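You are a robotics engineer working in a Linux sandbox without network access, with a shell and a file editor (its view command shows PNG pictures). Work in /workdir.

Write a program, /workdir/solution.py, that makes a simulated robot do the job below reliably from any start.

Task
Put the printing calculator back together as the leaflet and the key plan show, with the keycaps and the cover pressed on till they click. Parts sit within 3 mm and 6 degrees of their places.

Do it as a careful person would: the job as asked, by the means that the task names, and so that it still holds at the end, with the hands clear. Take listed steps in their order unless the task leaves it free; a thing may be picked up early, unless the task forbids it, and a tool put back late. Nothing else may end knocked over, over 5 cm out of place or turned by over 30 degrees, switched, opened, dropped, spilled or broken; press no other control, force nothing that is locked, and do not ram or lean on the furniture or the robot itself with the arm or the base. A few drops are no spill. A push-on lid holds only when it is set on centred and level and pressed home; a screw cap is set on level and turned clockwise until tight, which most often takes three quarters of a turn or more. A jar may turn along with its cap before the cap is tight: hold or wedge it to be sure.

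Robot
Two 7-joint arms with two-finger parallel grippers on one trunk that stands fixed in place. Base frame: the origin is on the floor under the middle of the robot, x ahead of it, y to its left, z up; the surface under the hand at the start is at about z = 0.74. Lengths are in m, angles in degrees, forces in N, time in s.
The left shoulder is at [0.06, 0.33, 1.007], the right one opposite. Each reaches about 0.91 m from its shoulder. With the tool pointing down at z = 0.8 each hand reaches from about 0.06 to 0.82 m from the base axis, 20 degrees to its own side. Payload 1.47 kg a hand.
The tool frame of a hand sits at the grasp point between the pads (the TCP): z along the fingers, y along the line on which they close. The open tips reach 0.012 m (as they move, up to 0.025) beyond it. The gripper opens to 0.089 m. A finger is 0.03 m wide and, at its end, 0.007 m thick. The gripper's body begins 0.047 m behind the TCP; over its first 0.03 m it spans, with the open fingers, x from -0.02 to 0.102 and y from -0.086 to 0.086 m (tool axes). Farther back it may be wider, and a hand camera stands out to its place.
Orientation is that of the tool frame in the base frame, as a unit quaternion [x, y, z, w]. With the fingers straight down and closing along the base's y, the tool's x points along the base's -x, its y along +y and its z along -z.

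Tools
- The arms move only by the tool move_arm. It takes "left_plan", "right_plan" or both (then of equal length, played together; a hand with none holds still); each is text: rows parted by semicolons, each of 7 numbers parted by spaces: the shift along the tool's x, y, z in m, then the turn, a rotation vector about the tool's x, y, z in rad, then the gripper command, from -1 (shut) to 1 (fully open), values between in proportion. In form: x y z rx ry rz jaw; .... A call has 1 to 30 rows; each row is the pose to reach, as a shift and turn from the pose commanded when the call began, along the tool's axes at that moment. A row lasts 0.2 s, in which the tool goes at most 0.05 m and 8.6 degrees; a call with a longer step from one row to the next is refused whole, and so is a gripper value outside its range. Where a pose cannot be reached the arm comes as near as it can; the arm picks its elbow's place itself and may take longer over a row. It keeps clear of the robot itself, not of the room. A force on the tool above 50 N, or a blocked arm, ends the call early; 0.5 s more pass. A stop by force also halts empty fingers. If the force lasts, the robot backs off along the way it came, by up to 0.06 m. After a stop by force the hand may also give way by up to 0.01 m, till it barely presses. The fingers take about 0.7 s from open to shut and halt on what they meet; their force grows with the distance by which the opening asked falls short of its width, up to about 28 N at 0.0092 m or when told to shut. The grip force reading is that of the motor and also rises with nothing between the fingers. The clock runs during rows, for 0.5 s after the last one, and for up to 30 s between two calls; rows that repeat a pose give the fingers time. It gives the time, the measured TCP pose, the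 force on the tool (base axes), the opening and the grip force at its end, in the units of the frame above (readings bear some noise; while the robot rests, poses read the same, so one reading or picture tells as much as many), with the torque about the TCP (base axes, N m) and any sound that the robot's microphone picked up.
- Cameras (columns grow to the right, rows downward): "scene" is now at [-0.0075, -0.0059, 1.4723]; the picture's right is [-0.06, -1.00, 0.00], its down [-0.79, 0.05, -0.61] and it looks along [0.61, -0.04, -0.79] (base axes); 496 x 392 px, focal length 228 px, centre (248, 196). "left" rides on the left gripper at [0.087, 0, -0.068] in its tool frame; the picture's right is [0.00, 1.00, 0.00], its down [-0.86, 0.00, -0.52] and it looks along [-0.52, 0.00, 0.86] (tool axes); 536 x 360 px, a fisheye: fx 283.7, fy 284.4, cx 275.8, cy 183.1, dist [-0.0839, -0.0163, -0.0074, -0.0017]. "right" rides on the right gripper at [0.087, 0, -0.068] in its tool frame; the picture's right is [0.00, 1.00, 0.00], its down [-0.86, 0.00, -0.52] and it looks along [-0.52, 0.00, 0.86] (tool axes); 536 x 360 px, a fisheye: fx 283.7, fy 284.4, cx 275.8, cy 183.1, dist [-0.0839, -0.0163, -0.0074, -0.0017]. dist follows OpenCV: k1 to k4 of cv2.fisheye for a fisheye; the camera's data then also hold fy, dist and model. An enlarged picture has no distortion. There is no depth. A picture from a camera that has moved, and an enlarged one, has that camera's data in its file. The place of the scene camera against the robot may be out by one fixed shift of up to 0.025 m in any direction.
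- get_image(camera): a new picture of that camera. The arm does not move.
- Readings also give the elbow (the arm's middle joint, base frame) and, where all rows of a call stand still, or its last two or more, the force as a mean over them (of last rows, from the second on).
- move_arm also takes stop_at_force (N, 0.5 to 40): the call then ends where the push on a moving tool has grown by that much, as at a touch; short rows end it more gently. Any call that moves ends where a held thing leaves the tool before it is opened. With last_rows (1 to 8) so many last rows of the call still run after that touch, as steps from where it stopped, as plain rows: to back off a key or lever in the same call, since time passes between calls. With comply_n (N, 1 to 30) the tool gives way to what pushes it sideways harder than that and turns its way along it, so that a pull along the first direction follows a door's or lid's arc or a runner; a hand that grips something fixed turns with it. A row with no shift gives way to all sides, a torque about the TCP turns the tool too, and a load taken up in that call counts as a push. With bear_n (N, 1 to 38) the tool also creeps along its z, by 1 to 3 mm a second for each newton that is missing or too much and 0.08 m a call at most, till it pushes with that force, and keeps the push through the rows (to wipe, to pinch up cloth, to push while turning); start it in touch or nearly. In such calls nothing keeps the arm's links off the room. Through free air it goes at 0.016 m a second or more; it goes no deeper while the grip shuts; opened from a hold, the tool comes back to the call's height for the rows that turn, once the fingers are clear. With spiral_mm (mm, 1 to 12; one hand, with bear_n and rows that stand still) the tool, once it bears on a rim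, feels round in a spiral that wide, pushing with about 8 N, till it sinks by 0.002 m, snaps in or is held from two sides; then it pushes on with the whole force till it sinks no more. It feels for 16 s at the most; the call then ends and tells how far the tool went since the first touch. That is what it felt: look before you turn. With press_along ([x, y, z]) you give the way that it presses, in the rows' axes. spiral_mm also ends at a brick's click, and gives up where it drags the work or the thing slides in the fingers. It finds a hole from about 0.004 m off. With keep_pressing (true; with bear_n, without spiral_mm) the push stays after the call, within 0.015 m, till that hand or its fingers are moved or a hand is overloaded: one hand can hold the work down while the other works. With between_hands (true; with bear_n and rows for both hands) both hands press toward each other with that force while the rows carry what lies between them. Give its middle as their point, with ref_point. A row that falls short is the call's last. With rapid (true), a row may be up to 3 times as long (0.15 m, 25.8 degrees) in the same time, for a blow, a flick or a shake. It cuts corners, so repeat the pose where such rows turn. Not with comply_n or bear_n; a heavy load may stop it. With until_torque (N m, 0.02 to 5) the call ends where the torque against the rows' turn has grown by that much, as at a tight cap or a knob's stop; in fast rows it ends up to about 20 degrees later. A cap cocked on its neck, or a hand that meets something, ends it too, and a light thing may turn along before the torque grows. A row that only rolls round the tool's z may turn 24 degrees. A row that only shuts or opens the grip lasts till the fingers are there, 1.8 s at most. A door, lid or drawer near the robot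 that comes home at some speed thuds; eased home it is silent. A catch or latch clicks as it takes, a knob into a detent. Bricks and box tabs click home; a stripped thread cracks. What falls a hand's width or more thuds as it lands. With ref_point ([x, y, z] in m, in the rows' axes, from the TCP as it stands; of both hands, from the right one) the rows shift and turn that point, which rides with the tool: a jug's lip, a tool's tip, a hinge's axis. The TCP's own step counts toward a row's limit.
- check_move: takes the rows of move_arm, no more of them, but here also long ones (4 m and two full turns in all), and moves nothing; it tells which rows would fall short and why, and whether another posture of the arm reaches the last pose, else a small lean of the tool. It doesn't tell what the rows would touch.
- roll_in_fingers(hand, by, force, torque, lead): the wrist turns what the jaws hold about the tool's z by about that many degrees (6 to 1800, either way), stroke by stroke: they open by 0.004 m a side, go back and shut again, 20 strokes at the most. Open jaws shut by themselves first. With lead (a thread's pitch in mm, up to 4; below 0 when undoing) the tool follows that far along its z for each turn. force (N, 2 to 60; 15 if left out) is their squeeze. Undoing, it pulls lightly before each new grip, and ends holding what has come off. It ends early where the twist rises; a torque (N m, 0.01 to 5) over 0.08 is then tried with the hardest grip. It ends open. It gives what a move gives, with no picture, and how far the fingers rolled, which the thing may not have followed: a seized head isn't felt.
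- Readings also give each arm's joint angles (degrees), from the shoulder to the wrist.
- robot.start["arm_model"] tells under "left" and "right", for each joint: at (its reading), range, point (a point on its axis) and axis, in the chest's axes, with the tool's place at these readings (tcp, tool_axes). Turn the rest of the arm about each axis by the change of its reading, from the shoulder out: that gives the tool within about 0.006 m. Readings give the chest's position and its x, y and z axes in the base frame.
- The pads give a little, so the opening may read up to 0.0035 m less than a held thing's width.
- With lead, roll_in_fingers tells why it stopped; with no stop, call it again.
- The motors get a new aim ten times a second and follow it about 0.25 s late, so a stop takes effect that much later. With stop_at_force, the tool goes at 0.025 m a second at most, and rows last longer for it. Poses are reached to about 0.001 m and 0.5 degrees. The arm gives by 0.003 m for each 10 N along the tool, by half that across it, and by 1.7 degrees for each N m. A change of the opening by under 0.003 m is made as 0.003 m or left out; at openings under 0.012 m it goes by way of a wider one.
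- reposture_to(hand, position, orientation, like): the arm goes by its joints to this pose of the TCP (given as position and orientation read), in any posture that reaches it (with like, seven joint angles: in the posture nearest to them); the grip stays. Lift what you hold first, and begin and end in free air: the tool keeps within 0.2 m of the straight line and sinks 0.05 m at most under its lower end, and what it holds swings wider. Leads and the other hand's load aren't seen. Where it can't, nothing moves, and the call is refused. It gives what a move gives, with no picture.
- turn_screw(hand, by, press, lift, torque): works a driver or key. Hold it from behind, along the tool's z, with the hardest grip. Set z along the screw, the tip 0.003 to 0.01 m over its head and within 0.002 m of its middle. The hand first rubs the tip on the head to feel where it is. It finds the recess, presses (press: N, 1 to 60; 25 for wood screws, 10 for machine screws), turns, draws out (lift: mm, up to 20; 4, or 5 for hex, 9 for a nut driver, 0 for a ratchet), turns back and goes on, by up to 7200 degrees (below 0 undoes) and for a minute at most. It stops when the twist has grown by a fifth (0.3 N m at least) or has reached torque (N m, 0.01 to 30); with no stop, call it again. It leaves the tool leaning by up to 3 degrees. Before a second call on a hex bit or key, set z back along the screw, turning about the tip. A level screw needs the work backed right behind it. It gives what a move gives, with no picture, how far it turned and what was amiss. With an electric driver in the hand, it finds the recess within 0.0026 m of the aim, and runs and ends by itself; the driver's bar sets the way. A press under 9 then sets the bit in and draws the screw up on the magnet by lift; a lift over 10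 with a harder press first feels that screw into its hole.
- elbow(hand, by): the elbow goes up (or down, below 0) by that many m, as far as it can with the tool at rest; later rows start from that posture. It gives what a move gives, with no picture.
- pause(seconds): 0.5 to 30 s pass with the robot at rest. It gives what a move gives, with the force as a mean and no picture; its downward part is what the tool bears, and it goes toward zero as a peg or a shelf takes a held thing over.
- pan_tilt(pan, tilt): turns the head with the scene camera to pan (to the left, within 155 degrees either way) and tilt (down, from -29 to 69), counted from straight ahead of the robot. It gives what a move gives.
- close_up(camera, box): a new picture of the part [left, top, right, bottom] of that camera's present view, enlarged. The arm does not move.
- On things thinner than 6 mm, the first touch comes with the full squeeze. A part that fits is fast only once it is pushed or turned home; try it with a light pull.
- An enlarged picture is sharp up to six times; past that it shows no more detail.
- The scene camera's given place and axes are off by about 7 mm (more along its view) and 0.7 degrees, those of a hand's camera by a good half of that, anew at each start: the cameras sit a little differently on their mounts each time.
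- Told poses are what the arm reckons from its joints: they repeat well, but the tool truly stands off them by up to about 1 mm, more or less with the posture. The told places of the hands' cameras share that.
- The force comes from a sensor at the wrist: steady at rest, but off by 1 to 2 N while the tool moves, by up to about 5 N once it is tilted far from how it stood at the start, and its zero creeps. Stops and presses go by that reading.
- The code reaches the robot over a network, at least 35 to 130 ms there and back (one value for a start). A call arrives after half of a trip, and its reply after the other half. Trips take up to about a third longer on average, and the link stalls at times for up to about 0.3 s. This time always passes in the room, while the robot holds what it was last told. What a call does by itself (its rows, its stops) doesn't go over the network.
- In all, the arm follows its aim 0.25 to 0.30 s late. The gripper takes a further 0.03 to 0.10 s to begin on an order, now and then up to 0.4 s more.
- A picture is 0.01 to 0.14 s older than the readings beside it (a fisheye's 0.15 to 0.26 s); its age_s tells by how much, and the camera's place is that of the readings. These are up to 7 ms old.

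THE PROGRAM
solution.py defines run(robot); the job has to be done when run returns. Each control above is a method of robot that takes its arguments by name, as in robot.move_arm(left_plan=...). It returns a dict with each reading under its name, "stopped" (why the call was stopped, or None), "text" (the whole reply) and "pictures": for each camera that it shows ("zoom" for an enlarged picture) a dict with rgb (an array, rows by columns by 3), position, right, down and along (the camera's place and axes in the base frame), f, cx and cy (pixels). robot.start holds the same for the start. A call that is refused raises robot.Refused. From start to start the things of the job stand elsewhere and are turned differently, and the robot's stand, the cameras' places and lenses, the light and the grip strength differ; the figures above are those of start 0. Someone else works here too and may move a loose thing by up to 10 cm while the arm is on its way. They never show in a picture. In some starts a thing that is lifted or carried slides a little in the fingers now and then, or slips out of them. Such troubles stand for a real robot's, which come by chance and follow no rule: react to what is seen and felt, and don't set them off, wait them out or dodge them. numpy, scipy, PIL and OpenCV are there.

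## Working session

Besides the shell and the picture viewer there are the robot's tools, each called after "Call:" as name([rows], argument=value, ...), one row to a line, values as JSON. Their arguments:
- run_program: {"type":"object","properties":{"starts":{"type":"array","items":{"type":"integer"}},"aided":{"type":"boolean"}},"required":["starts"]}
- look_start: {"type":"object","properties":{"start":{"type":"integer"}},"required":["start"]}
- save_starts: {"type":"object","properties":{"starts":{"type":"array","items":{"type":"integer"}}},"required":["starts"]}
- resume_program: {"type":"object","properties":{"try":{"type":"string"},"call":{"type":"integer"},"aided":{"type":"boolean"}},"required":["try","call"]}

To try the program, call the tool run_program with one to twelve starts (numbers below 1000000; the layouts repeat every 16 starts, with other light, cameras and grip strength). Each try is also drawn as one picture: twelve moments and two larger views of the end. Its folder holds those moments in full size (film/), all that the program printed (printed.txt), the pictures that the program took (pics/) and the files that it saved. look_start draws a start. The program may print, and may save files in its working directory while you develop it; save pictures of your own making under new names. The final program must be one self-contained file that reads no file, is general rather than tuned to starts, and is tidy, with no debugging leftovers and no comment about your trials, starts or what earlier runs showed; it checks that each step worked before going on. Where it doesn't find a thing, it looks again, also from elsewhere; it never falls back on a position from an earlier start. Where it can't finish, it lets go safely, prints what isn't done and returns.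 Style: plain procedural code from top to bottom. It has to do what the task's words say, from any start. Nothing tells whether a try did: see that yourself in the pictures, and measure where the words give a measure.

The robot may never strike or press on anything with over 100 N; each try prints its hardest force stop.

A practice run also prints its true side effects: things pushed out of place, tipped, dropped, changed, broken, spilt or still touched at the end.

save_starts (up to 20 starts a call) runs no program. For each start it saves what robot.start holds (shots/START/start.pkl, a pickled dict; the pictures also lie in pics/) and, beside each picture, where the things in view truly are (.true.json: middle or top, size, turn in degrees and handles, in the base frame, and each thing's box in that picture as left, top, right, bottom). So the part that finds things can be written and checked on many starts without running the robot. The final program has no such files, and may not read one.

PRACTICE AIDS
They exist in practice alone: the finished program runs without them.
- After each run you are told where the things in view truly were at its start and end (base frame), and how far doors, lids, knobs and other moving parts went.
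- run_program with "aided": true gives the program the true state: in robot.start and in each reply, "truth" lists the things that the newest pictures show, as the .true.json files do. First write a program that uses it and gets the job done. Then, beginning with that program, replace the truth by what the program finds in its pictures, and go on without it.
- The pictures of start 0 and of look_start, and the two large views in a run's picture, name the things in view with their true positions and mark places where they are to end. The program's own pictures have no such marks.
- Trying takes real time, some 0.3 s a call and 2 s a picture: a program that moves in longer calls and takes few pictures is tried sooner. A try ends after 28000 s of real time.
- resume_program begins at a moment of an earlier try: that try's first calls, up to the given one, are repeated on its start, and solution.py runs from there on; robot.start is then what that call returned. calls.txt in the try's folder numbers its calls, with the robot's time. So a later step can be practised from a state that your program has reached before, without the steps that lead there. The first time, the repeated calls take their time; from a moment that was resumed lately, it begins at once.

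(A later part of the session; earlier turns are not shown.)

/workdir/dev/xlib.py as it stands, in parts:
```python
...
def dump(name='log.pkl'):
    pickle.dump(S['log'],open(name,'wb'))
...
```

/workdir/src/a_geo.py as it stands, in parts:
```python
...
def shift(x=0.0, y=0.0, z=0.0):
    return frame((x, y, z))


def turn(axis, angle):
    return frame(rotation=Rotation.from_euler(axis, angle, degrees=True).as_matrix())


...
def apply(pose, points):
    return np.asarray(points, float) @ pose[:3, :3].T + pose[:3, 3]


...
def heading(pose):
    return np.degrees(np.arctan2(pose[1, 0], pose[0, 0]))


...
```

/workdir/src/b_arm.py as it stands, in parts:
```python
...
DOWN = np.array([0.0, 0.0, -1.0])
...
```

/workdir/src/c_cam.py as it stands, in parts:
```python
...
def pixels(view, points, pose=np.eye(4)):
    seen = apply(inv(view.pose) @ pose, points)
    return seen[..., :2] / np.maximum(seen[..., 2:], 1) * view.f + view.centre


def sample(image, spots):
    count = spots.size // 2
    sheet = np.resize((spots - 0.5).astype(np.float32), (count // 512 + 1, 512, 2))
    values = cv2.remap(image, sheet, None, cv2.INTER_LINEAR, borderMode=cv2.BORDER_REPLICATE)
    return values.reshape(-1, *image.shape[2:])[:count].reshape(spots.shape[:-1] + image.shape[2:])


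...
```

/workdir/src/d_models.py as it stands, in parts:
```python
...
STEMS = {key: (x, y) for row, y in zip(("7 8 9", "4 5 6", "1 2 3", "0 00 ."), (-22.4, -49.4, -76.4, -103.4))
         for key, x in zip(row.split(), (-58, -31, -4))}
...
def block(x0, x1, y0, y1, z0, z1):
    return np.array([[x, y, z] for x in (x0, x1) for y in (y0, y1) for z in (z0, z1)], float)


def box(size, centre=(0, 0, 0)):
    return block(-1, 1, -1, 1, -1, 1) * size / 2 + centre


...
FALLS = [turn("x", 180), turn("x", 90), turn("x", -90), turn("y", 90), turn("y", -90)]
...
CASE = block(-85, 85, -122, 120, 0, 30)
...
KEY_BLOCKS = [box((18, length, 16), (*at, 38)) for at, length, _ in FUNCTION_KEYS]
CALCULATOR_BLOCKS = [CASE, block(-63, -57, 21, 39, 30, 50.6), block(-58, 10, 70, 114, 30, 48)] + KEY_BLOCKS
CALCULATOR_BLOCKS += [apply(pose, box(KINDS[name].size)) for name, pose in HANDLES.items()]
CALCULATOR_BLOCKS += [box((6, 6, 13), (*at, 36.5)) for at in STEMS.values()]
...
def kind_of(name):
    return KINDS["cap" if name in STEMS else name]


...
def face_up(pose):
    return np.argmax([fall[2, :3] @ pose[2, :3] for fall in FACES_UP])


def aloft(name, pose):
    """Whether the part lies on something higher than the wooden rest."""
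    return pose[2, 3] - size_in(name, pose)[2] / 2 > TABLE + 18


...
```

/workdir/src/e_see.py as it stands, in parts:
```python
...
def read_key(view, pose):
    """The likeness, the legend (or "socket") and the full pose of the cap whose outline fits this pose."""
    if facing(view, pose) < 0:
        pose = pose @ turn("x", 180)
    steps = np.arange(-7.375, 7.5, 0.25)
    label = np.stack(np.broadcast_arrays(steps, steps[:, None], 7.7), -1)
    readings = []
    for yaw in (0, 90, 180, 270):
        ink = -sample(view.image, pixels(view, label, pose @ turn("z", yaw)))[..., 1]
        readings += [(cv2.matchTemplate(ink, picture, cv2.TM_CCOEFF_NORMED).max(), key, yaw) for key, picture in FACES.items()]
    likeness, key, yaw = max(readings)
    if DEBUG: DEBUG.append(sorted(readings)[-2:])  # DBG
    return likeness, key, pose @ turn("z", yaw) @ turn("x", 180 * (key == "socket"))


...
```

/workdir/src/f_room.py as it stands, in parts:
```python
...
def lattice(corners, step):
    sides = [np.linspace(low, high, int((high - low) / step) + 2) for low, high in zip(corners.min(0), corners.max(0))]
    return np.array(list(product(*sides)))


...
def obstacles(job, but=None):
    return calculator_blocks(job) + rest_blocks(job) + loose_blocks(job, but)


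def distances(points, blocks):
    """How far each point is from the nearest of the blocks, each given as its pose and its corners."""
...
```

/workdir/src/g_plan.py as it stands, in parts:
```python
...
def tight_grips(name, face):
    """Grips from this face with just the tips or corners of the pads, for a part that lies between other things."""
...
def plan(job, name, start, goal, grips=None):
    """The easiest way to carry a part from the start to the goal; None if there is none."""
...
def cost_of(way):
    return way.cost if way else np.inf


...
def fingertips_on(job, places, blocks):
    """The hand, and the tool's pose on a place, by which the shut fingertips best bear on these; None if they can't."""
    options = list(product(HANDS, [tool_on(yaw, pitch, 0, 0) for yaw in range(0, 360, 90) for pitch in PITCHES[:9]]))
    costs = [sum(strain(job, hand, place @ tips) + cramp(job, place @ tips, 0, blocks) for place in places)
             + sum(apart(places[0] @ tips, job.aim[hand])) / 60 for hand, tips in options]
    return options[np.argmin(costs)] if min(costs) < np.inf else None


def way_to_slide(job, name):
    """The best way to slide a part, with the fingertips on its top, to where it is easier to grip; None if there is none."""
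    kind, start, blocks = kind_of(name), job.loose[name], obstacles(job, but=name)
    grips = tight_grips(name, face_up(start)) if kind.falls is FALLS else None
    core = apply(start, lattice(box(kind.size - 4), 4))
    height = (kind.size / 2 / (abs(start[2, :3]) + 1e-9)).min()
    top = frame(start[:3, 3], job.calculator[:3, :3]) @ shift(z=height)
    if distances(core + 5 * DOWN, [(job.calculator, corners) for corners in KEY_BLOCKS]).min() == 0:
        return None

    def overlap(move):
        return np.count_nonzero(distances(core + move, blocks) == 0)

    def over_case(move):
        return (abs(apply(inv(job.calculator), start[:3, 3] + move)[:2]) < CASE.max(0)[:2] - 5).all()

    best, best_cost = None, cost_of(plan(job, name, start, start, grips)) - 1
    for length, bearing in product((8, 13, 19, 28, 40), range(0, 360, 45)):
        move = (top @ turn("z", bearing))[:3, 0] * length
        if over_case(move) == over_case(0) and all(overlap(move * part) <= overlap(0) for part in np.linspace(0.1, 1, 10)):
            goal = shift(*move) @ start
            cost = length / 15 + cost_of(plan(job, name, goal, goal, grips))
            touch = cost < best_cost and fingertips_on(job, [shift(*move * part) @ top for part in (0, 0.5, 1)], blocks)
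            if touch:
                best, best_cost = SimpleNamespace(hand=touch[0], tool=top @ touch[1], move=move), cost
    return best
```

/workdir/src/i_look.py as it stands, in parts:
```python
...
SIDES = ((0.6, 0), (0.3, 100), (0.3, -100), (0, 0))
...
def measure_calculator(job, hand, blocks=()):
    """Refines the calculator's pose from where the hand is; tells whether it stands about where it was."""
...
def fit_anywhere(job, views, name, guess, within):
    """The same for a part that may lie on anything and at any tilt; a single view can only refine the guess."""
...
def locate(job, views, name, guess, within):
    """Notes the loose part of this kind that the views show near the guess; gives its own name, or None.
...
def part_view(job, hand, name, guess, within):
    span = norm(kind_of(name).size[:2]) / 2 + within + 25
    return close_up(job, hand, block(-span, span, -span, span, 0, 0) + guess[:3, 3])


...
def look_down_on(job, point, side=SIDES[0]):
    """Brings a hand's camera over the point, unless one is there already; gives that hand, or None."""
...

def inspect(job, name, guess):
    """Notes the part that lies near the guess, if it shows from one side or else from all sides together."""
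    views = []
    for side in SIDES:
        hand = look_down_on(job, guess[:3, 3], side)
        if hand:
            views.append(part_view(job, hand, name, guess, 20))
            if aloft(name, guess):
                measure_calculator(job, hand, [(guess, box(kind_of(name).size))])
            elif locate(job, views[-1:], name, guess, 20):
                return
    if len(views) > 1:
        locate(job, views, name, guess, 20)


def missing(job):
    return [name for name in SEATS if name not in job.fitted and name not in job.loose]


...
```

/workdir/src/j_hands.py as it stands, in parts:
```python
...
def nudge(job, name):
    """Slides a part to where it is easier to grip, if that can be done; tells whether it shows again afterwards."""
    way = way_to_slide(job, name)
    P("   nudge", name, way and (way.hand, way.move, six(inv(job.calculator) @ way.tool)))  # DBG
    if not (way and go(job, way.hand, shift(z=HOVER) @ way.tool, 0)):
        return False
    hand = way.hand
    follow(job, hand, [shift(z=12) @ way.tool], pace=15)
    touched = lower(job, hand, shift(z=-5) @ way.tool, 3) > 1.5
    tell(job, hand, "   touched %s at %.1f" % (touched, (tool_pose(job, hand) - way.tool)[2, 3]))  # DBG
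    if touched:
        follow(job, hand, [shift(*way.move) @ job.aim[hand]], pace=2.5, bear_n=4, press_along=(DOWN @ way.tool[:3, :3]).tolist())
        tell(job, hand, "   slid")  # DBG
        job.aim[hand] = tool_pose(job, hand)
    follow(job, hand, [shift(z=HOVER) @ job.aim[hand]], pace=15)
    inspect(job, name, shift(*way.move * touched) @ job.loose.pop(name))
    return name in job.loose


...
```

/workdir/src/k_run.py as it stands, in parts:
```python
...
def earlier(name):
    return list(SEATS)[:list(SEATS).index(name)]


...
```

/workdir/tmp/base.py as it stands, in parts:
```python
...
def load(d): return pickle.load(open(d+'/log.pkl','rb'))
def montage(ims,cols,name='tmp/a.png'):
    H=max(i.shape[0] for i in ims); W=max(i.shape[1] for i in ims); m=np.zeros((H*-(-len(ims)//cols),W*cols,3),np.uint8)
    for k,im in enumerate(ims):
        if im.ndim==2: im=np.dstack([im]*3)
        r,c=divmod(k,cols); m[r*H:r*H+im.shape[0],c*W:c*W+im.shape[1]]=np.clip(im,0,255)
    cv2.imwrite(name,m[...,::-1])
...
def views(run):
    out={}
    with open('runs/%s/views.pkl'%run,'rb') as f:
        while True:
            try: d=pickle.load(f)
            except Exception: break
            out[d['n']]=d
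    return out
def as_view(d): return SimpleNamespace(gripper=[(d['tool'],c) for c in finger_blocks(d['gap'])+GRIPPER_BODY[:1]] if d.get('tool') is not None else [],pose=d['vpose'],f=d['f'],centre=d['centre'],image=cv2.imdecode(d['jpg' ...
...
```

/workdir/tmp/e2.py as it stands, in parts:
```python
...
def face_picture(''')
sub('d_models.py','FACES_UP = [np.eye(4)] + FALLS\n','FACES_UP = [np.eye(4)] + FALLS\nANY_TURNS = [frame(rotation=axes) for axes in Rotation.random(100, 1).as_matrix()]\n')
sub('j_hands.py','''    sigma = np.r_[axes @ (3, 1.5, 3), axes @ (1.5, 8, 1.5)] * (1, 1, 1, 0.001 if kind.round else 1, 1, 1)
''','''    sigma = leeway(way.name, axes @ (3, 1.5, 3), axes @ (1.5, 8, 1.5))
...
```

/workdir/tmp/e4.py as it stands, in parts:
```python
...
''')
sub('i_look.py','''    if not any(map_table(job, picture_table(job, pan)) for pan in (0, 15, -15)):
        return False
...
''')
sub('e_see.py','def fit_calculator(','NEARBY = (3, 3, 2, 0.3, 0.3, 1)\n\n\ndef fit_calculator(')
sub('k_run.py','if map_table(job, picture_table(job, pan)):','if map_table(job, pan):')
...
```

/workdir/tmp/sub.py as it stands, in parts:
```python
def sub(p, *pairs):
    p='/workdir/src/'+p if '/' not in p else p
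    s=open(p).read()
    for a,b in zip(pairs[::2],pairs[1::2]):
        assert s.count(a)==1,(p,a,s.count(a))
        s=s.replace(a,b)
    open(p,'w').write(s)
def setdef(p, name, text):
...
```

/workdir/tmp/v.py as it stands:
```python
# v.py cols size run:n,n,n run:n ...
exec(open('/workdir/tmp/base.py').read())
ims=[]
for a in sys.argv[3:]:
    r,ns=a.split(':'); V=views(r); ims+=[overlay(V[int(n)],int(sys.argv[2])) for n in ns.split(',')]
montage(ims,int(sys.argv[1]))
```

```bash
cd /workdir && for s in 10 13 14 15; do echo "## $s"; sed -n '/DROPPED platen/,$p' runs/026_start$s/out.txt | grep -E "DROPPED|nudge|touched|slid|GAVE" | cut -c1-150 | head -30; done; echo; sed -n '/DROPPED 7/,/===== 8 0/p' runs/026_start13/out.txt | grep -E "=====|located|read|on calc|spotted" | cut -c1-170 | head -24
```

```text
## 10
DROPPED platen
   nudge platen ('right', array([5.71, 5.61, 0.02]), array([ -22.67,   54.97,   70.27, -180.  ,    0.  ,    0.  ]))
   touched True at -0.8 r t 824.5 err [0. 0. 0.] 0.00 F [0.6, -0.8, 1.9] gap 0.0 STOP   q 
   slid r t 826.3 err [0.29 0.19 0.18] 0.16 F [0.5, -1.8, 5.1] gap 0.0    q 
   nudge platen ('right', array([ 5.61, -5.71, -0.01]), array([-22.71,  53.16,  69.73, 180.  ,  -0.  ,  -0.  ]))
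   touched True at -0.9 r t 892.9 err [0. 0. 0.] 0.00 F [0.5, -1.1, 2.1] gap 0.0 STOP   q 
   slid r t 894.7 err [-0.21 -0.59  0.01] 0.08 F [0.1, -1.0, 6.4] gap 0.0    q 
DROPPED 7
GAVE UP 7 False
DROPPED 8
GAVE UP 8 False
DROPPED 9
DROPPED 4
## 13
DROPPED platen
   nudge platen ('right', array([7.24, 3.39, 0.04]), array([ -23.09,   53.53,   70.69, -180.  ,    0.  ,    0.  ]))
   touched True at -0.6 r t 279.9 err [0. 0. 0.] 0.00 F [-0.1, -0.3, 0.9] gap 0.0 STOP   q 
   slid r t 281.7 err [-0.14 -0.49  0.36] 0.20 F [-1.3, -2.5, 3.9] gap 0.0    q 
   nudge platen ('right', array([7.24, 3.4 , 0.04]), array([-19.87,  51.34,  70.41, 180.  ,  -0.  ,  -0.  ]))
   touched True at -0.3 r t 345.5 err [0. 0. 0.] 0.00 F [0.0, -0.3, 0.8] gap 0.0 STOP   q 
   slid r t 347.2 err [-0.24 -0.7   0.06] 0.11 F [-0.9, -2.3, 3.8] gap 0.0    q 
DROPPED 7
GAVE UP 7 False
DROPPED 8
DROPPED 9
DROPPED 4
## 14
DROPPED platen
   nudge platen ('right', array([ 2.82, 39.9 , -0.06]), array([-24.38,  56.36,  69.65,  -0.  , 180.  ,  -0.  ]))
   touched True at -0.1 r t 438.1 err [0. 0. 0.] 0.00 F [0.1, 0.6, 0.5] gap 0.0 STOP   q 
   slid r t 442.6 err [-0.32 -0.8  -0.14] 0.23 F [0.1, -1.6, 4.2] gap 0.0    q 
   nudge platen ('right', array([ 2.84, 39.9 , -0.05]), array([-26.19,  56.31,  69.54,  -0.  , 180.  ,   0.  ]))
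   touched True at -0.2 r t 707.9 err [0. 0. 0.] 0.00 F [1.1, 0.9, 0.0] gap 0.0 STOP   q 
   slid r t 712.2 err [ 0.56 -0.2  -0.05] 0.40 F [0.2, -1.2, 4.1] gap 0.0    q 
   nudge platen ('right', array([ 2.83, 39.9 , -0.03]), array([-27.54,  56.07,  69.83,  -0.  , 180.  ,   0.  ]))
   touched True at -0.6 r t 1202.8 err [0. 0. 0.] 0.00 F [0.4, 0.7, 0.3] gap 0.0 STOP   q 
   slid r t 1207.2 err [-0.13 -1.1  -0.07] 0.20 F [0.3, -2.0, 4.0] gap 0.0    q 
GAVE UP platen False
DROPPED 7
   nudge 7 ('right', array([-12.97,   0.95,  -0.02]), array([ 13.74, -22.23,  70.74, 122.05, 122.05, -10.68]))
   touched True at 0.2 r t 1528.2 err [0. 0. 0.] 0.00 F [0.8, 0.8, -0.4] gap 0.0 STOP   q 
   slid r t 1530.5 err [ 1.97  0.35 -0.28] 0.48 F [2.2, -0.1, 4.8] gap 0.0    q 
DROPPED 8
DROPPED 9
DROPPED 4
## 15
DROPPED platen
   nudge platen ('left', array([-0.61,  7.98, -0.01]), array([-24.37,  54.89,  70.04,   0.  , 180.  ,  -0.  ]))
   touched True at 0.1 l t 430.2 err [0. 0. 0.] 0.00 F [0.0, -0.3, 1.5] gap 0.0 STOP   q 
   slid l t 432.0 err [-0.79 -0.48 -0.09] 0.28 F [-1.4, -0.6, 4.4] gap 0.0    q 
   nudge platen None
   nudge platen None
   nudge platen None
GAVE UP platen (array([-23.94,  51.3 ,  37.62,   0.58,   0.16, 178.66]), array([0.01, 0.  , 1.  ]))
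DROPPED 7
   nudge 7 ('left', array([-3.02, 39.89, -0.13]), array([ 14.02, -17.89,  71.11, 122.05, 122.05, -10.68]))
   touched True at 0.8 l t 934.9 err [0. 0. 0.] 0.00 F [-0.3, 0.4, 1.8] gap 0.0 STOP   q 
   slid l t 939.1 err [-0.18  0.31 -0.07] 0.11 F [-0.4, -0.4, 3.8] gap 0.0    q 
DROPPED 8
DROPPED 9
DROPPED 4

===== 7 1 546.4
   on calculator cap [(0.66, [-73.0, 120.0, 42.0]), (0.53, [12.0, -8.0, 42.0]), (0.44, [-82.0, 104.0, 42.0]), (0.27, [-69.0, 78.0, 42.0]), (0.26, [-64.0, 105.0, 42.0])]
   spotted 0.260085285641253
   located cap 4 share 0.43 [ 299.77 -106.77  763.83  -67.99  -52.89   12.09] off [-16.74 -19.26 -18.67] up [ 0.5  -0.86  0.07]
   read . 0.29 facing [ 0.03  0.57 -0.42  0.05]
   spotted 0.5711585804820061
   located cap 4 share 0.88 [466.24 -50.34 777.94  -0.56   0.53  69.47] off [-0.03  1.11 -4.56] up [-0.01 -0.    1.  ]
   read 7 0.78 facing [1.   0.8  0.79 0.86]
   spotted 0.24650005530565977
   located cap 4 share 0.34 [ 328.31 -101.34  783.25    2.55    1.75   81.3 ] off [-0.58  0.19  0.75] up [0.01 0.05 1.  ]
   read . 0.39 facing [1.   0.75 0.79 0.86]
   on calculator cap [(0.36, [12.0, -4.0, 41.0]), (0.29, [66.0, -43.0, 41.0]), (0.24, [58.0, -26.0, 41.0]), (0.23, [-62.0, -64.0, 42.0]), (0.22, [-62.0, -38.0, 42.0])]
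   on calculator cap [(0.68, [-77.0, 114.0, 42.0]), (0.55, [9.0, -8.0, 41.0]), (0.54, [-60.0, 120.0, 42.0]), (0.4, [-83.0, 98.0, 42.0]), (0.3, [-6.0, -17.0, 41.0])]
   spotted 0.25222908426076174
   located cap 4 share 0.45 [305.55 -98.2  777.33  21.7   28.67 -90.79] off [-15.21  -4.26  -5.17] up [-0.53 -0.09  0.85]
   read 8 0.46 facing [0.85 0.58 0.99 0.53]
   spotted 0.5277592018246651
   located cap 4 share 0.83 [466.4  -50.18 778.06  -0.64   2.24 159.6 ] off [ 1.01  4.17 -4.44] up [-0.01  0.03  1.  ]
   read 7 0.78 facing [1.   0.81 0.77 0.87]
   spotted 0.25523284263908863
   located cap 4 share 0.48 [304.62 -94.06 786.92  -2.56 -48.84   3.28] off [-16.62 -18.98   4.42] up [ 0.75 -0.06  0.66]
   read 4 0.44 facing [0.56 0.95 0.36 0.2 ]
   on calculator cap [(0.74, [-85.0, 87.0, 42.0]), (0.66, [15.0, -10.0, 42.0]), (0.52, [-85.0, 105.0, 42.0]), (0.42, [-57.0, -18.0, 42.0]), (0.41, [-57.0, -43.0, 42.0])]
   spotted 0.22518000192940235
```

```bash
cd /workdir && sed -n '/DROPPED 7/,/===== 8 0/p' runs/026_start10/out.txt | grep -E "=====|located|read|on calc|spotted|search" | cut -c1-170 | head -20;  sed -n '/DROPPED 8/,/===== 9 0/p' runs/026_start10/out.txt | grep -E "=====|located|read|on calc|spotted|search" | cut -c1-170 | head -14; sed -n '/DROPPED 7/,/===== 8 0/p' runs/026_start13/out.txt | grep search
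```

```text
===== 7 1 1090.8
   on calculator cap [(0.63, [14.0, -11.0, 42.0]), (0.44, [-70.0, 102.0, 42.0]), (0.26, [67.0, -47.0, 42.0]), (0.25, [-62.0, -104.0, 43.0]), (0.24, [-24.0, -102.0, 42.0])
      [#199 search]
   spotted 0.5483465045690536
   located cap 4 share 0.84 [ 539.69 -137.68  777.82  178.99    3.23    4.7 ] off [ 0.25  0.03 -4.68] up [ 0.05  0.02 -1.  ]
   read 7 0.76 facing [1.   0.83 0.8  0.84]
   spotted 0.18102888949215412
   located cap 4 share 0.20 [ 424.98 -218.34  783.37    1.62   -0.34   -1.19] off [-0.21  1.89  0.87] up [0.01 0.03 1.  ]
   read 8 0.35 facing [1.   0.79 0.81 0.85]
   on calculator cap [(0.53, [15.0, -8.0, 42.0]), (0.32, [-57.0, -86.0, 42.0]), (0.3, [-58.0, -64.0, 42.0]), (0.29, [61.0, -43.0, 42.0]), (0.28, [-58.0, -37.0, 42.0])]
      [#216 search]
   spotted 0.6019370034337044
   located cap 4 share 0.88 [ 539.57 -137.67  777.65    0.48    1.05   92.07] off [ 3.03 -1.69 -4.85] up [-0.01  0.02  1.  ]
   read 7 0.77 facing [1.   0.79 0.81 0.87]
   on calculator cap [(0.62, [9.0, -11.0, 42.0]), (0.27, [54.0, -53.0, 42.0]), (0.27, [-68.0, -98.0, 42.0]), (0.26, [-42.0, -98.0, 42.0]), (0.26, [-16.0, -98.0, 42.0])]
      [#225 search]
   spotted 0.5158048495650291
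   located cap 4 share 0.84 [ 539.59 -137.64  777.55    1.73    0.59  -88.36] off [ 0.43  4.67 -4.95] up [-0.03  0.01  1.  ]
   read 7 0.76 facing [1.   0.81 0.81 0.85]
   on calculator cap [(0.67, [14.0, -14.0, 42.0]), (0.48, [-77.0, 75.0, 42.0]), (0.41, [-83.0, 23.0, 42.0]), (0.38, [-85.0, 53.0, 42.0]), (0.34, [60.0, -23.0, 42.0])]
===== 8 1 2926.9
   spotted 0.6495180130004883
   located cap 1 share 0.46 [ 801.06 -231.1   747.5    -0.     -0.     19.74] off [  5.06 -10.1   -0.  ] up [ 0. -0.  1.]
   read . 0.19 facing [1.]
   spotted 0.6937379240989685
   located cap 1 share 0.38 [ 799.87 -230.64  747.52   -0.      0.     19.83] off [ 3.87 -9.64  0.02] up [-0. -0.  1.]
   read . 0.02 facing [0.78]
   spotted 0.6494486331939697
   located cap 1 share 0.24 [ 797.92 -233.92  747.52   -0.     -0.     46.81] off [  1.92 -12.92   0.02] up [ 0. -0.  1.]
   read . 0.01 facing [0.83]
   spotted 0.6039506196975708
   located cap 1 share 0.34 [ 804.82 -228.6   747.5     0.      0.    120.39] off [ 8.82 -7.6   0.  ] up [0. 0. 1.]
   read . 0.11 facing [0.96]
   spotted 0.5856508538126945
      [#76 search]
      [#101 search]
      [#102 search]
      [#127 search]
```

```bash
cd /workdir && cat > tmp/k3.py <<'E'
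exec(open('/workdir/tmp/base.py').read())
V=views('025_start78'); ims=[]
for c,n in zip((21,22,23,24),(25,26,27,28)):
    d=V[n]; C=V[c]['pose']; assert V[c]['tag']=='calc'
    v=as_view(d); im=np.clip(255*(v.image/255)**0.55,0,255).astype(np.uint8).copy()
    k=2; im=cv2.resize(im,None,fx=k,fy=k,interpolation=cv2.INTER_CUBIC)
    def line(a,b,col): 
        p=pixels(v,np.array([a,b],float),C)*k; cv2.line(im,tuple(p[0].astype(int)),tuple(p[1].astype(int)),col,1,16)
    for x in (-58,10):
        line((x,70,48),(x,114,48),(0,255,0)); line((x,70,30),(x,70,48),(0,255,0))
    for y in (70,114): line((-54,y,40),(-24,y,40),(255,0,0)); line((-24,y,44),(6,y,44),(255,255,0))
    c0=pixels(v,np.array([[-24,85,38.]]),C)[0]*k; s=int(v.f*k*120/215)
    ims.append(cv2.resize(cv2.getRectSubPix(im,(s,s),(float(c0[0]),float(c0[1]))),(620,620)))
montage(ims,2)
E
python tmp/k3.py
```

```text
(no output)
```

View /workdir/tmp/a.png

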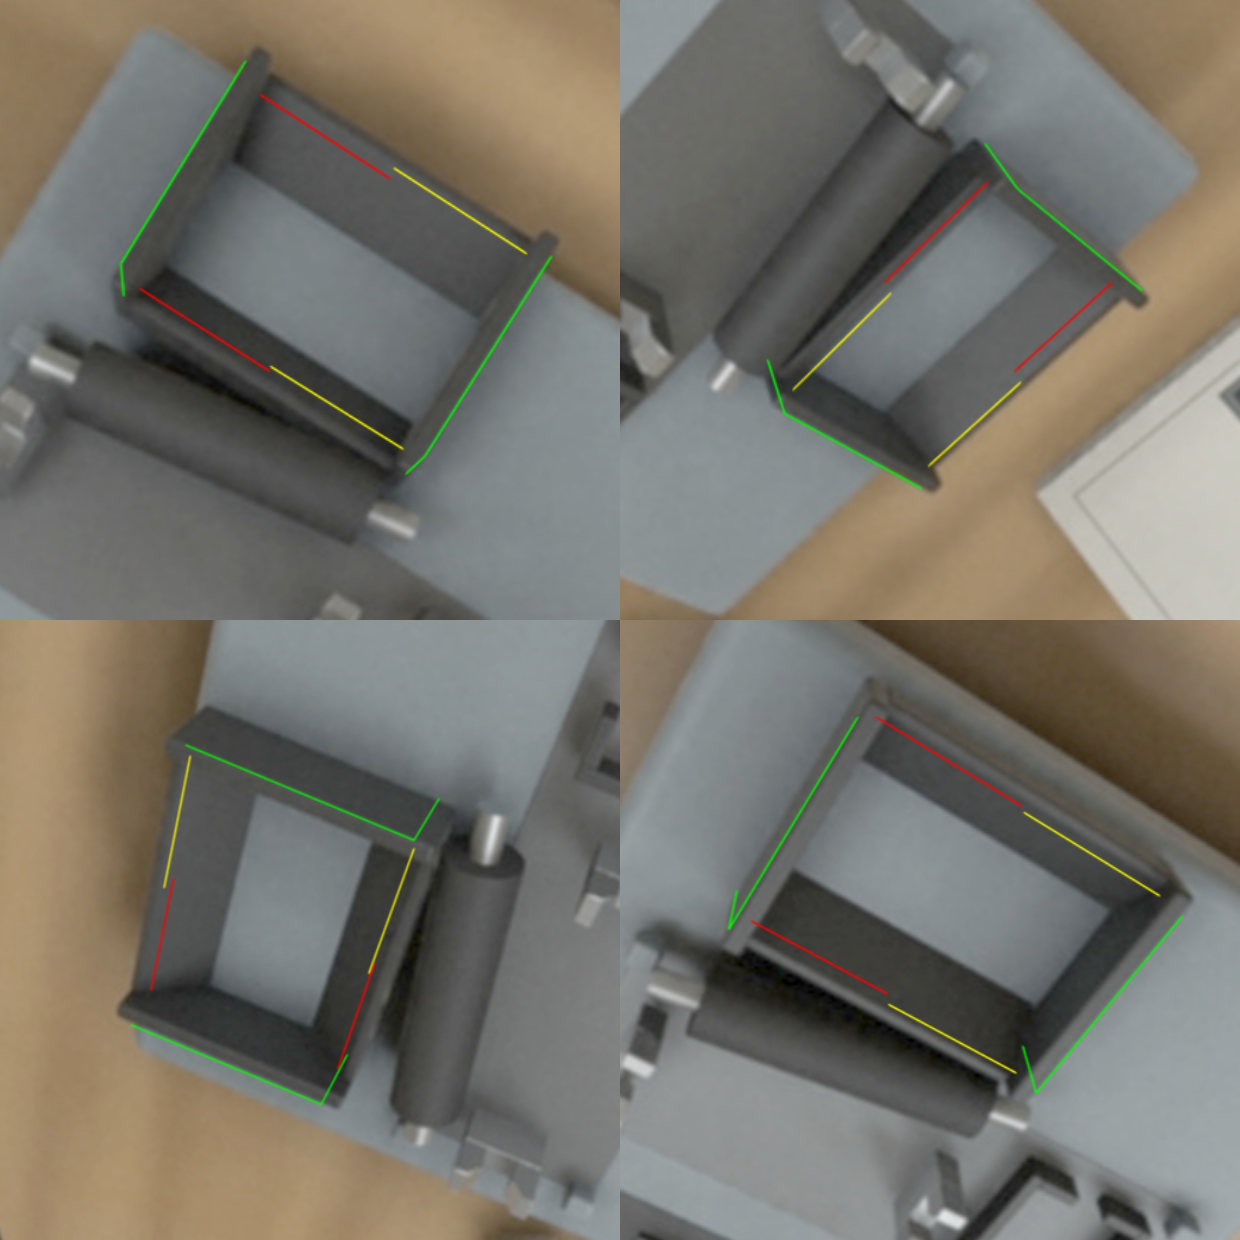

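```bash
cd /workdir && python - <<'E'
import sys; sys.path.insert(0,'tmp')
from sub import *
sub('d_models.py','''CALCULATOR_BLOCKS = [CASE, block(-63, -57, 21, 39, 30, 50.6), block(-58, 10, 70, 114, 30, 48)] + KEY_BLOCKS
''','''CRADLE = [block(-58, 10, 66, 118, 30, 42), block(-58, -54, 66, 118, 30, 48), block(6, 10, 66, 118, 30, 48)]
CALCULATOR_BLOCKS = [CASE, block(-63, -57, 21, 39, 30, 50.6)] + CRADLE + KEY_BLOCKS
''')
setdef('g_plan.py','way_to_slide','''
def way_to_slide(job, name):
    """The best way to slide or roll a part, with the fingertips on its top, to where it is easier to grip; or None."""
    kind, start, blocks = kind_of(name), job.loose[name], obstacles(job, but=name)
    grips = tight_grips(name, face_up(start)) if kind.falls is FALLS else None
    core = apply(start, lattice(box(kind.size * (0.95, 0.3, 0.3) if kind.round else kind.size - 4), 4))
    height = (kind.size / 2 / (abs(start[2, :3]) + 1e-9)).min()
    top = shift(*start[:3, 3] - height * DOWN) @ turn("z", heading(start if kind.round else job.calculator))
    if distances(core + 5 * DOWN, [(job.calculator, corners) for corners in KEY_BLOCKS]).min() == 0:
        return None

    def overlap(move):
        return np.count_nonzero(distances(core + move, blocks) == 0)

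    def over_case(move):
        return (abs(apply(inv(job.calculator), start[:3, 3] + move)[:2]) < CASE.max(0)[:2] - 5).all()

    best, best_cost = None, cost_of(plan(job, name, start, start, grips)) - 1
    for bearing in (90, 270) if kind.round else range(0, 360, 45):
        for length in (3, 5, 7, 9, 11, 13, 16, 20, 25, 32, 40):
            move = (top @ turn("z", bearing))[:3, 0] * length
            if length / 15 > best_cost or over_case(move) != over_case(0) or overlap(move) > overlap(0):
                break
            cost = length / 15 + cost_of(plan(job, name, shift(*move) @ start, shift(*move) @ start, grips))
            roll = move * kind.round
            places = [shift(*(move + roll) * part - roll / 2) @ top for part in (0, 0.5, 1)]
            touch = cost < best_cost and fingertips_on(job, places, blocks)
            if touch:
                best, best_cost = SimpleNamespace(hand=touch[0], tool=places[0] @ touch[1], stroke=move + roll, move=move), cost
    return best
''')
sub('j_hands.py','[shift(*way.move) @ job.aim[hand]], pace=2.5','[shift(*way.stroke) @ job.aim[hand]], pace=2.5')
setdef('i_look.py','inspect','''
def inspect(job, name, guess):
    """Notes the part that lies near the guess, if it shows from one side or else from all sides together."""
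    views = []
    for side in SIDES:
        hand = look_down_on(job, guess[:3, 3], side)
        if hand:
            view, before = part_view(job, hand, name, guess, 20), job.calculator
            if aloft(name, guess):
                measure_calculator(job, hand, [(guess, box(kind_of(name).size))])
            elif locate(job, [view], name, guess, 20):
                return
            for earlier_view in views:
                earlier_view.pose = job.calculator @ inv(before) @ earlier_view.pose
            views.append(view)
    if len(views) > 1:
        locate(job, views, name, guess, 20)
''')
sub('e_see.py','steps = np.arange(-7.375, 7.5, 0.25)','steps = np.arange(-8.125, 8.25, 0.25)')
E
cat > tmp/k4.py <<'E'
exec(open('/workdir/tmp/base.py').read())
import re
def P(*a): pass
def loadjob(d):
    j=pickle.load(open(d+'/job.pkl','rb')); j.map.to_boards=j.map.to_boards.astype(np.float32); j.map.to_edge=j.map.to_edge.astype(np.float32); return j
def cases(run,kind,most):
    V=views(run); L=open('runs/%s/out.txt'%run).read().split('\n'); cur=None; k=0; seen=[]
    for i,l in enumerate(L):
        m=re.match(r'===== (\S+)',l)
        if m: cur=m[1]
        m=re.match(r'   located (\S+) 4 share (\S+)',l)
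        if m and (m[1]==kind):
            n=int(re.search(r'#(\d+)',L[i+1])[1])
            if all(V[n-q]['tag']=='calc' for q in (1,2,3,4)):
                g=V[n]['extra']; C=[V[n-4+q]['pose'] for q in range(4)]
                loc=(inv(C[-1])@g)[:2,3]
                if sum(norm(loc-s)<12 for s in seen)>=most: continue
                seen.append(loc); yield cur,float(m[2]),[V[n+q] for q in range(4)],C,g
kind=sys.argv[1]
for run in sys.argv[2:]:
    j=loadjob('runs/'+run)
    for cur,old,ds,C,g in cases(run,kind,1):
        if kind=='cap' and old<0.5: continue
        j.calculator=C[-1]; j.fitted=[n for n in earlier(cur) if n not in STEMS]; j.loose={}; out=[]
        for reg in (0,1):
            vs=[as_view(d) for d in ds]
            if reg:
                for v,c in zip(vs,C): v.pose=C[-1]@inv(c)@v.pose
            pose,share=fit_anywhere(j,vs,kind,g,20)
            out.append('%.2f %s'%(share,(inv(C[-1])@pose)[:3,3].round(1)))
            if kind=='cap': out.append('%.2f %s'%max((read_key(v,pose) for v in vs),key=lambda r:r[0])[:2])
        print(run,cur,old,' | '.join(out),flush=True)
E
(timeout 570 python tmp/k4.py platen 025_start78 026_start14 026_start15 026_start10 > tmp/o1.txt 2>&1 &) ; timeout 570 python tmp/k4.py cap 026_start13 026_start10 026_start14 025_start77; cat tmp/o1.txt
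```

```text
026_start13 7 0.88 0.88 [12.8 -8.1 37.8] | 0.78 7 | 0.88 [12.7 -8.2 37.6] | 0.78 7
026_start13 7 0.5 0.59 [-63.3 -43.4  33.4] | 0.28 1 | 0.57 [-64.1 -42.8  30.6] | 0.34 1
026_start13 8 0.93 0.91 [-17.7 -14.8  40.5] | 0.97 8 | 0.99 [-17.9 -14.5  40.3] | 0.98 8
026_start13 9 0.94 0.94 [-17.2 -89.6  40.5] | 0.99 9 | 0.98 [-17.2 -89.7  40.5] | 0.99 9
026_start13 4 0.79 0.78 [ 10.  -62.5  40.2] | 0.99 4 | 0.98 [ 10.3 -62.2  39.1] | 0.99 4
026_start10 7 0.84 0.86 [ 13.5 -11.8  37.3] | 0.76 7 | 0.91 [ 13.6 -11.8  37.5] | 0.76 7
026_start10 8 0.76 0.78 [-18.7 -10.7  39.3] | 0.61 8 | 0.83 [-18.8 -11.   39.6] | 0.61 8
026_start10 9 0.87 0.89 [-16.8 -88.8  38.8] | 0.99 9 | 0.97 [-17.  -89.5  39.4] | 0.99 9
026_start10 4 0.9 0.89 [ 10.6 -59.6  37.1] | 0.99 4 | 0.96 [ 10.7 -60.   37.8] | 0.98 4
026_start14 7 0.89 0.88 [ 13.7 -13.1  37.3] | 0.97 7 | 0.91 [ 13.6 -12.9  37.6] | 0.97 7
026_start14 8 0.99 0.99 [-15.6  -8.5  38.7] | 0.96 8 | 0.98 [-15.7  -8.2  39.2] | 0.96 8
026_start14 9 0.94 0.94 [-16.5 -88.8  39.5] | 0.99 9 | 0.98 [-16.3 -88.7  39.6] | 0.98 9
026_start14 4 0.95 0.95 [ 10.7 -57.2  39.3] | 0.99 4 | 0.99 [ 10.6 -57.4  39.3] | 0.99 4
025_start77 1 0.94 0.94 [-49.8 -90.   39. ] | 0.75 1 | 0.94 [-50.  -89.9  39.1] | 0.75 1
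025_start78 platen 0.73 0.74 [-22.7  53.8  38. ] | 0.78 [-22.7  53.9  38.5]
026_start14 platen 0.57 0.58 [-24.6  56.7  38.4] | 0.56 [-24.8  57.   39. ]
026_start14 platen 0.38 0.41 [54.6 19.6 42.4] | 0.42 [54.6 19.9 43.2]
026_start14 platen 0.25 0.35 [-14.  -40.6  40.7] | 0.39 [-13.9 -40.6  40.8]
026_start14 platen 0.33 0.41 [ 41.7 -54.6  44. ] | 0.44 [ 46.5 -56.5  44.6]
026_start14 platen 0.62 0.61 [-24.4  56.4  37.6] | 0.63 [-24.7  56.6  38. ]
026_start14 platen 0.38 0.45 [-64.9  55.9  38.1] | 0.48 [-51.9  53.   32.5]
026_start14 platen 0.24 0.34 [-52.2 -29.4  28.2] | 0.32 [-53.  -26.9  27. ]
026_start14 platen 0.27 0.39 [  4.6 -42.1  42. ] | 0.36 [  6.1 -41.8  41.6]
026_start14 platen 0.24 0.33 [-51.3 -96.3  25.8] | 0.37 [-52.6 -87.9  26.6]
026_start14 platen 0.32 0.40 [56.3 18.4 44.2] | 0.47 [60.6 19.4 30.7]
026_start14 platen 0.64 0.65 [-27.5  56.1  37.7] | 0.63 [-27.8  56.4  38.3]
026_start15 platen 0.25 0.29 [-53.8 -87.4  27.1] | 0.30 [-48.3 -86.9  28.6]
026_start15 platen 0.51 0.56 [-22.4 109.6  43.4] | 0.62 [-37.3 113.1  29.2]
026_start15 platen 0.22 0.28 [-45.2 -26.1  43. ] | 0.28 [-54.1 -27.   33.1]
026_start15 platen 0.69 0.72 [-24.4  54.8  38.1] | 0.67 [-25.1  55.5  38.8]
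026_start10 platen 0.59 0.38 [-25.5 110.2  41.7] | 0.43 [-25.9 110.4  41.2]
026_start10 platen 0.52 0.55 [-22.1  58.   41.2] | 0.56 [-22.7  56.3  41. ]
026_start10 platen 0.23 0.27 [-52.8 -90.3  32.1] | 0.27 [-56.  -88.2  30. ]
026_start10 platen 0.21 0.26 [-55.  -29.8  30.9] | 0.25 [-55.  -29.4  31. ]
026_start10 platen 0.41 0.44 [  -8.5 -108.9   26.4] | 0.31 [-21.4 -85.9  37.6]
026_start10 platen 0.23 0.28 [-53.4 -92.7  29.3] | 0.29 [-49.7 -92.8  29. ]
026_start10 platen 0.32 0.40 [28.9 42.3 30.4] | 0.39 [29.  42.  30.7]
026_start10 platen 0.24 0.31 [  8.9 -39.   41.9] | 0.31 [  8.9 -39.5  42.5]
```

```bash
cd /workdir && grep -A4 "located cap 4 share 0.88 \[466.24" runs/026_start13/out.txt | grep -o '#[0-9]*' | tr -d '#' | paste -sd, > tmp/n1; grep -A4 "located cap 4 share 0.76" runs/026_start10/out.txt | grep -o '#[0-9]*' | tr -d '#' | head -4 | paste -sd, > tmp/n2; python tmp/v.py 4 390 026_start13:$(cat tmp/n1) 026_start10:$(cat tmp/n2)
```

```text
(no output)
```

View /workdir/tmp/a.png

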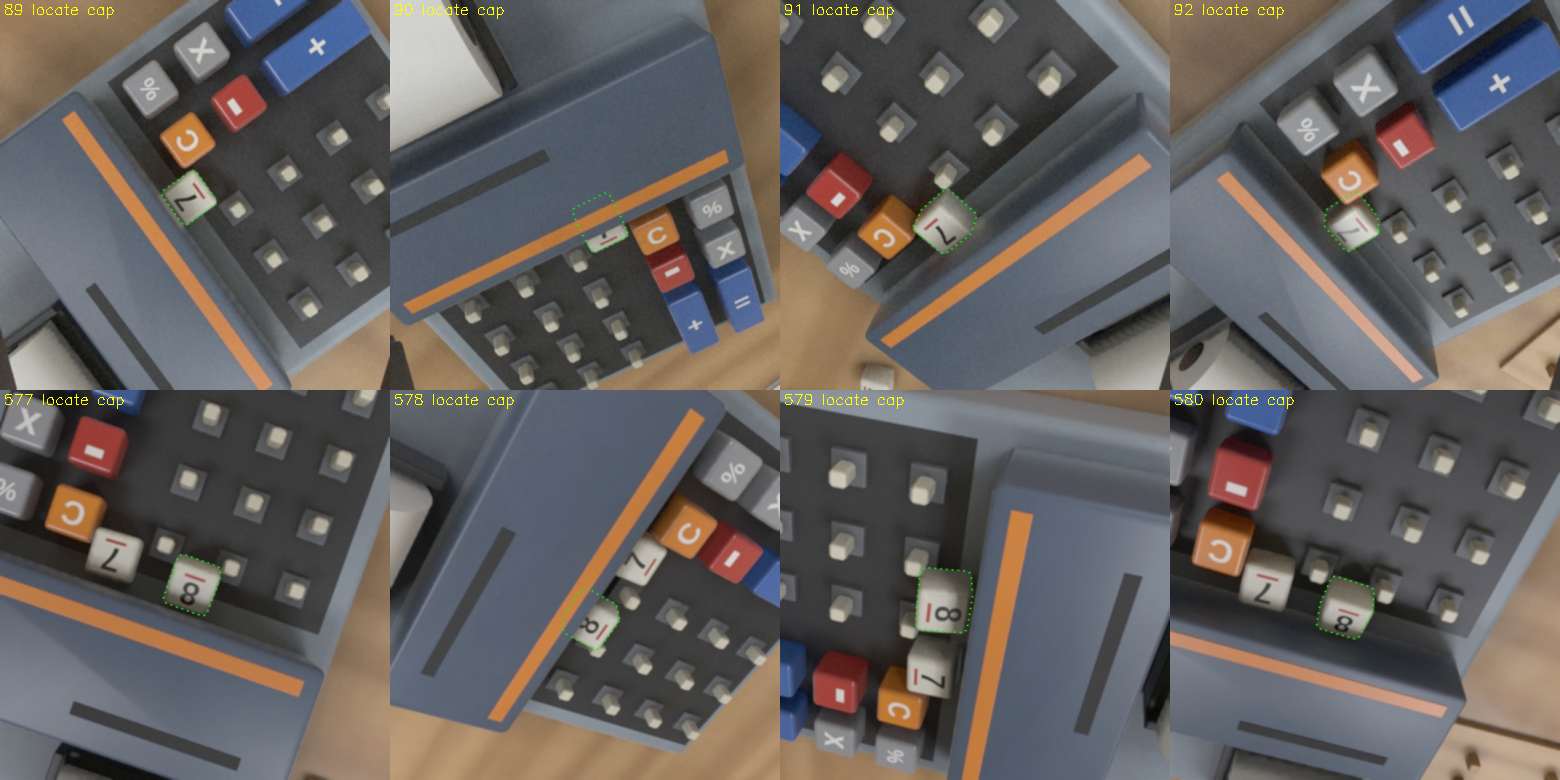

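```bash
cd /workdir && cat > tmp/k5.py <<'E'
src=open('/workdir/tmp/k4.py').read().split("kind=sys.argv[1]")[0]; exec(src)
ims=[]; keep=[]
for run in ('026_start13','026_start10','025_start77'):
    j=loadjob('runs/'+run)
    for cur,old,ds,C,g in cases(run,'cap',1):
        if old<0.7 or cur not in '781': continue
        j.calculator=C[-1]; j.fitted=[n for n in earlier(cur) if n not in STEMS]; j.loose={}
        vs=[as_view(d) for d in ds]
        for v,c in zip(vs,C): v.pose=C[-1]@inv(c)@v.pose
        pose,share=fit_anywhere(j,vs,'cap',g,20); keep.append((run,cur,vs,pose))
        print(run,cur,share,(inv(C[-1])@pose)[2,:3])
        for v in vs:
            l,k,p=read_key(v,pose)
            steps=np.arange(-10,10,0.25); label=np.stack(np.broadcast_arrays(steps,steps[:,None],7.7),-1)
            im=cv2.resize(sample(v.image,pixels(v,label,p))[::-1],(200,200)); im=np.ascontiguousarray(im.astype(np.uint8)); cv2.putText(im,'%s %.2f'%(k,l),(2,14),0,0.5,(255,255,0)); ims.append(im)
pickle.dump(keep,open('tmp/k5.pkl','wb')); montage(ims,4)
E
timeout 500 python tmp/k5.py
```

```text
026_start13 7 0.875 [ 0.01 -0.02  1.  ]
026_start13 8 0.9948979591836735 [ 0.04 -0.18  0.98]
026_start10 7 0.905 [0.02 0.01 1.  ]
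026_start10 8 0.8253275109170306 [0.25 0.   0.97]
025_start77 1 0.9449152542372882 [1.   0.01 0.  ]
```

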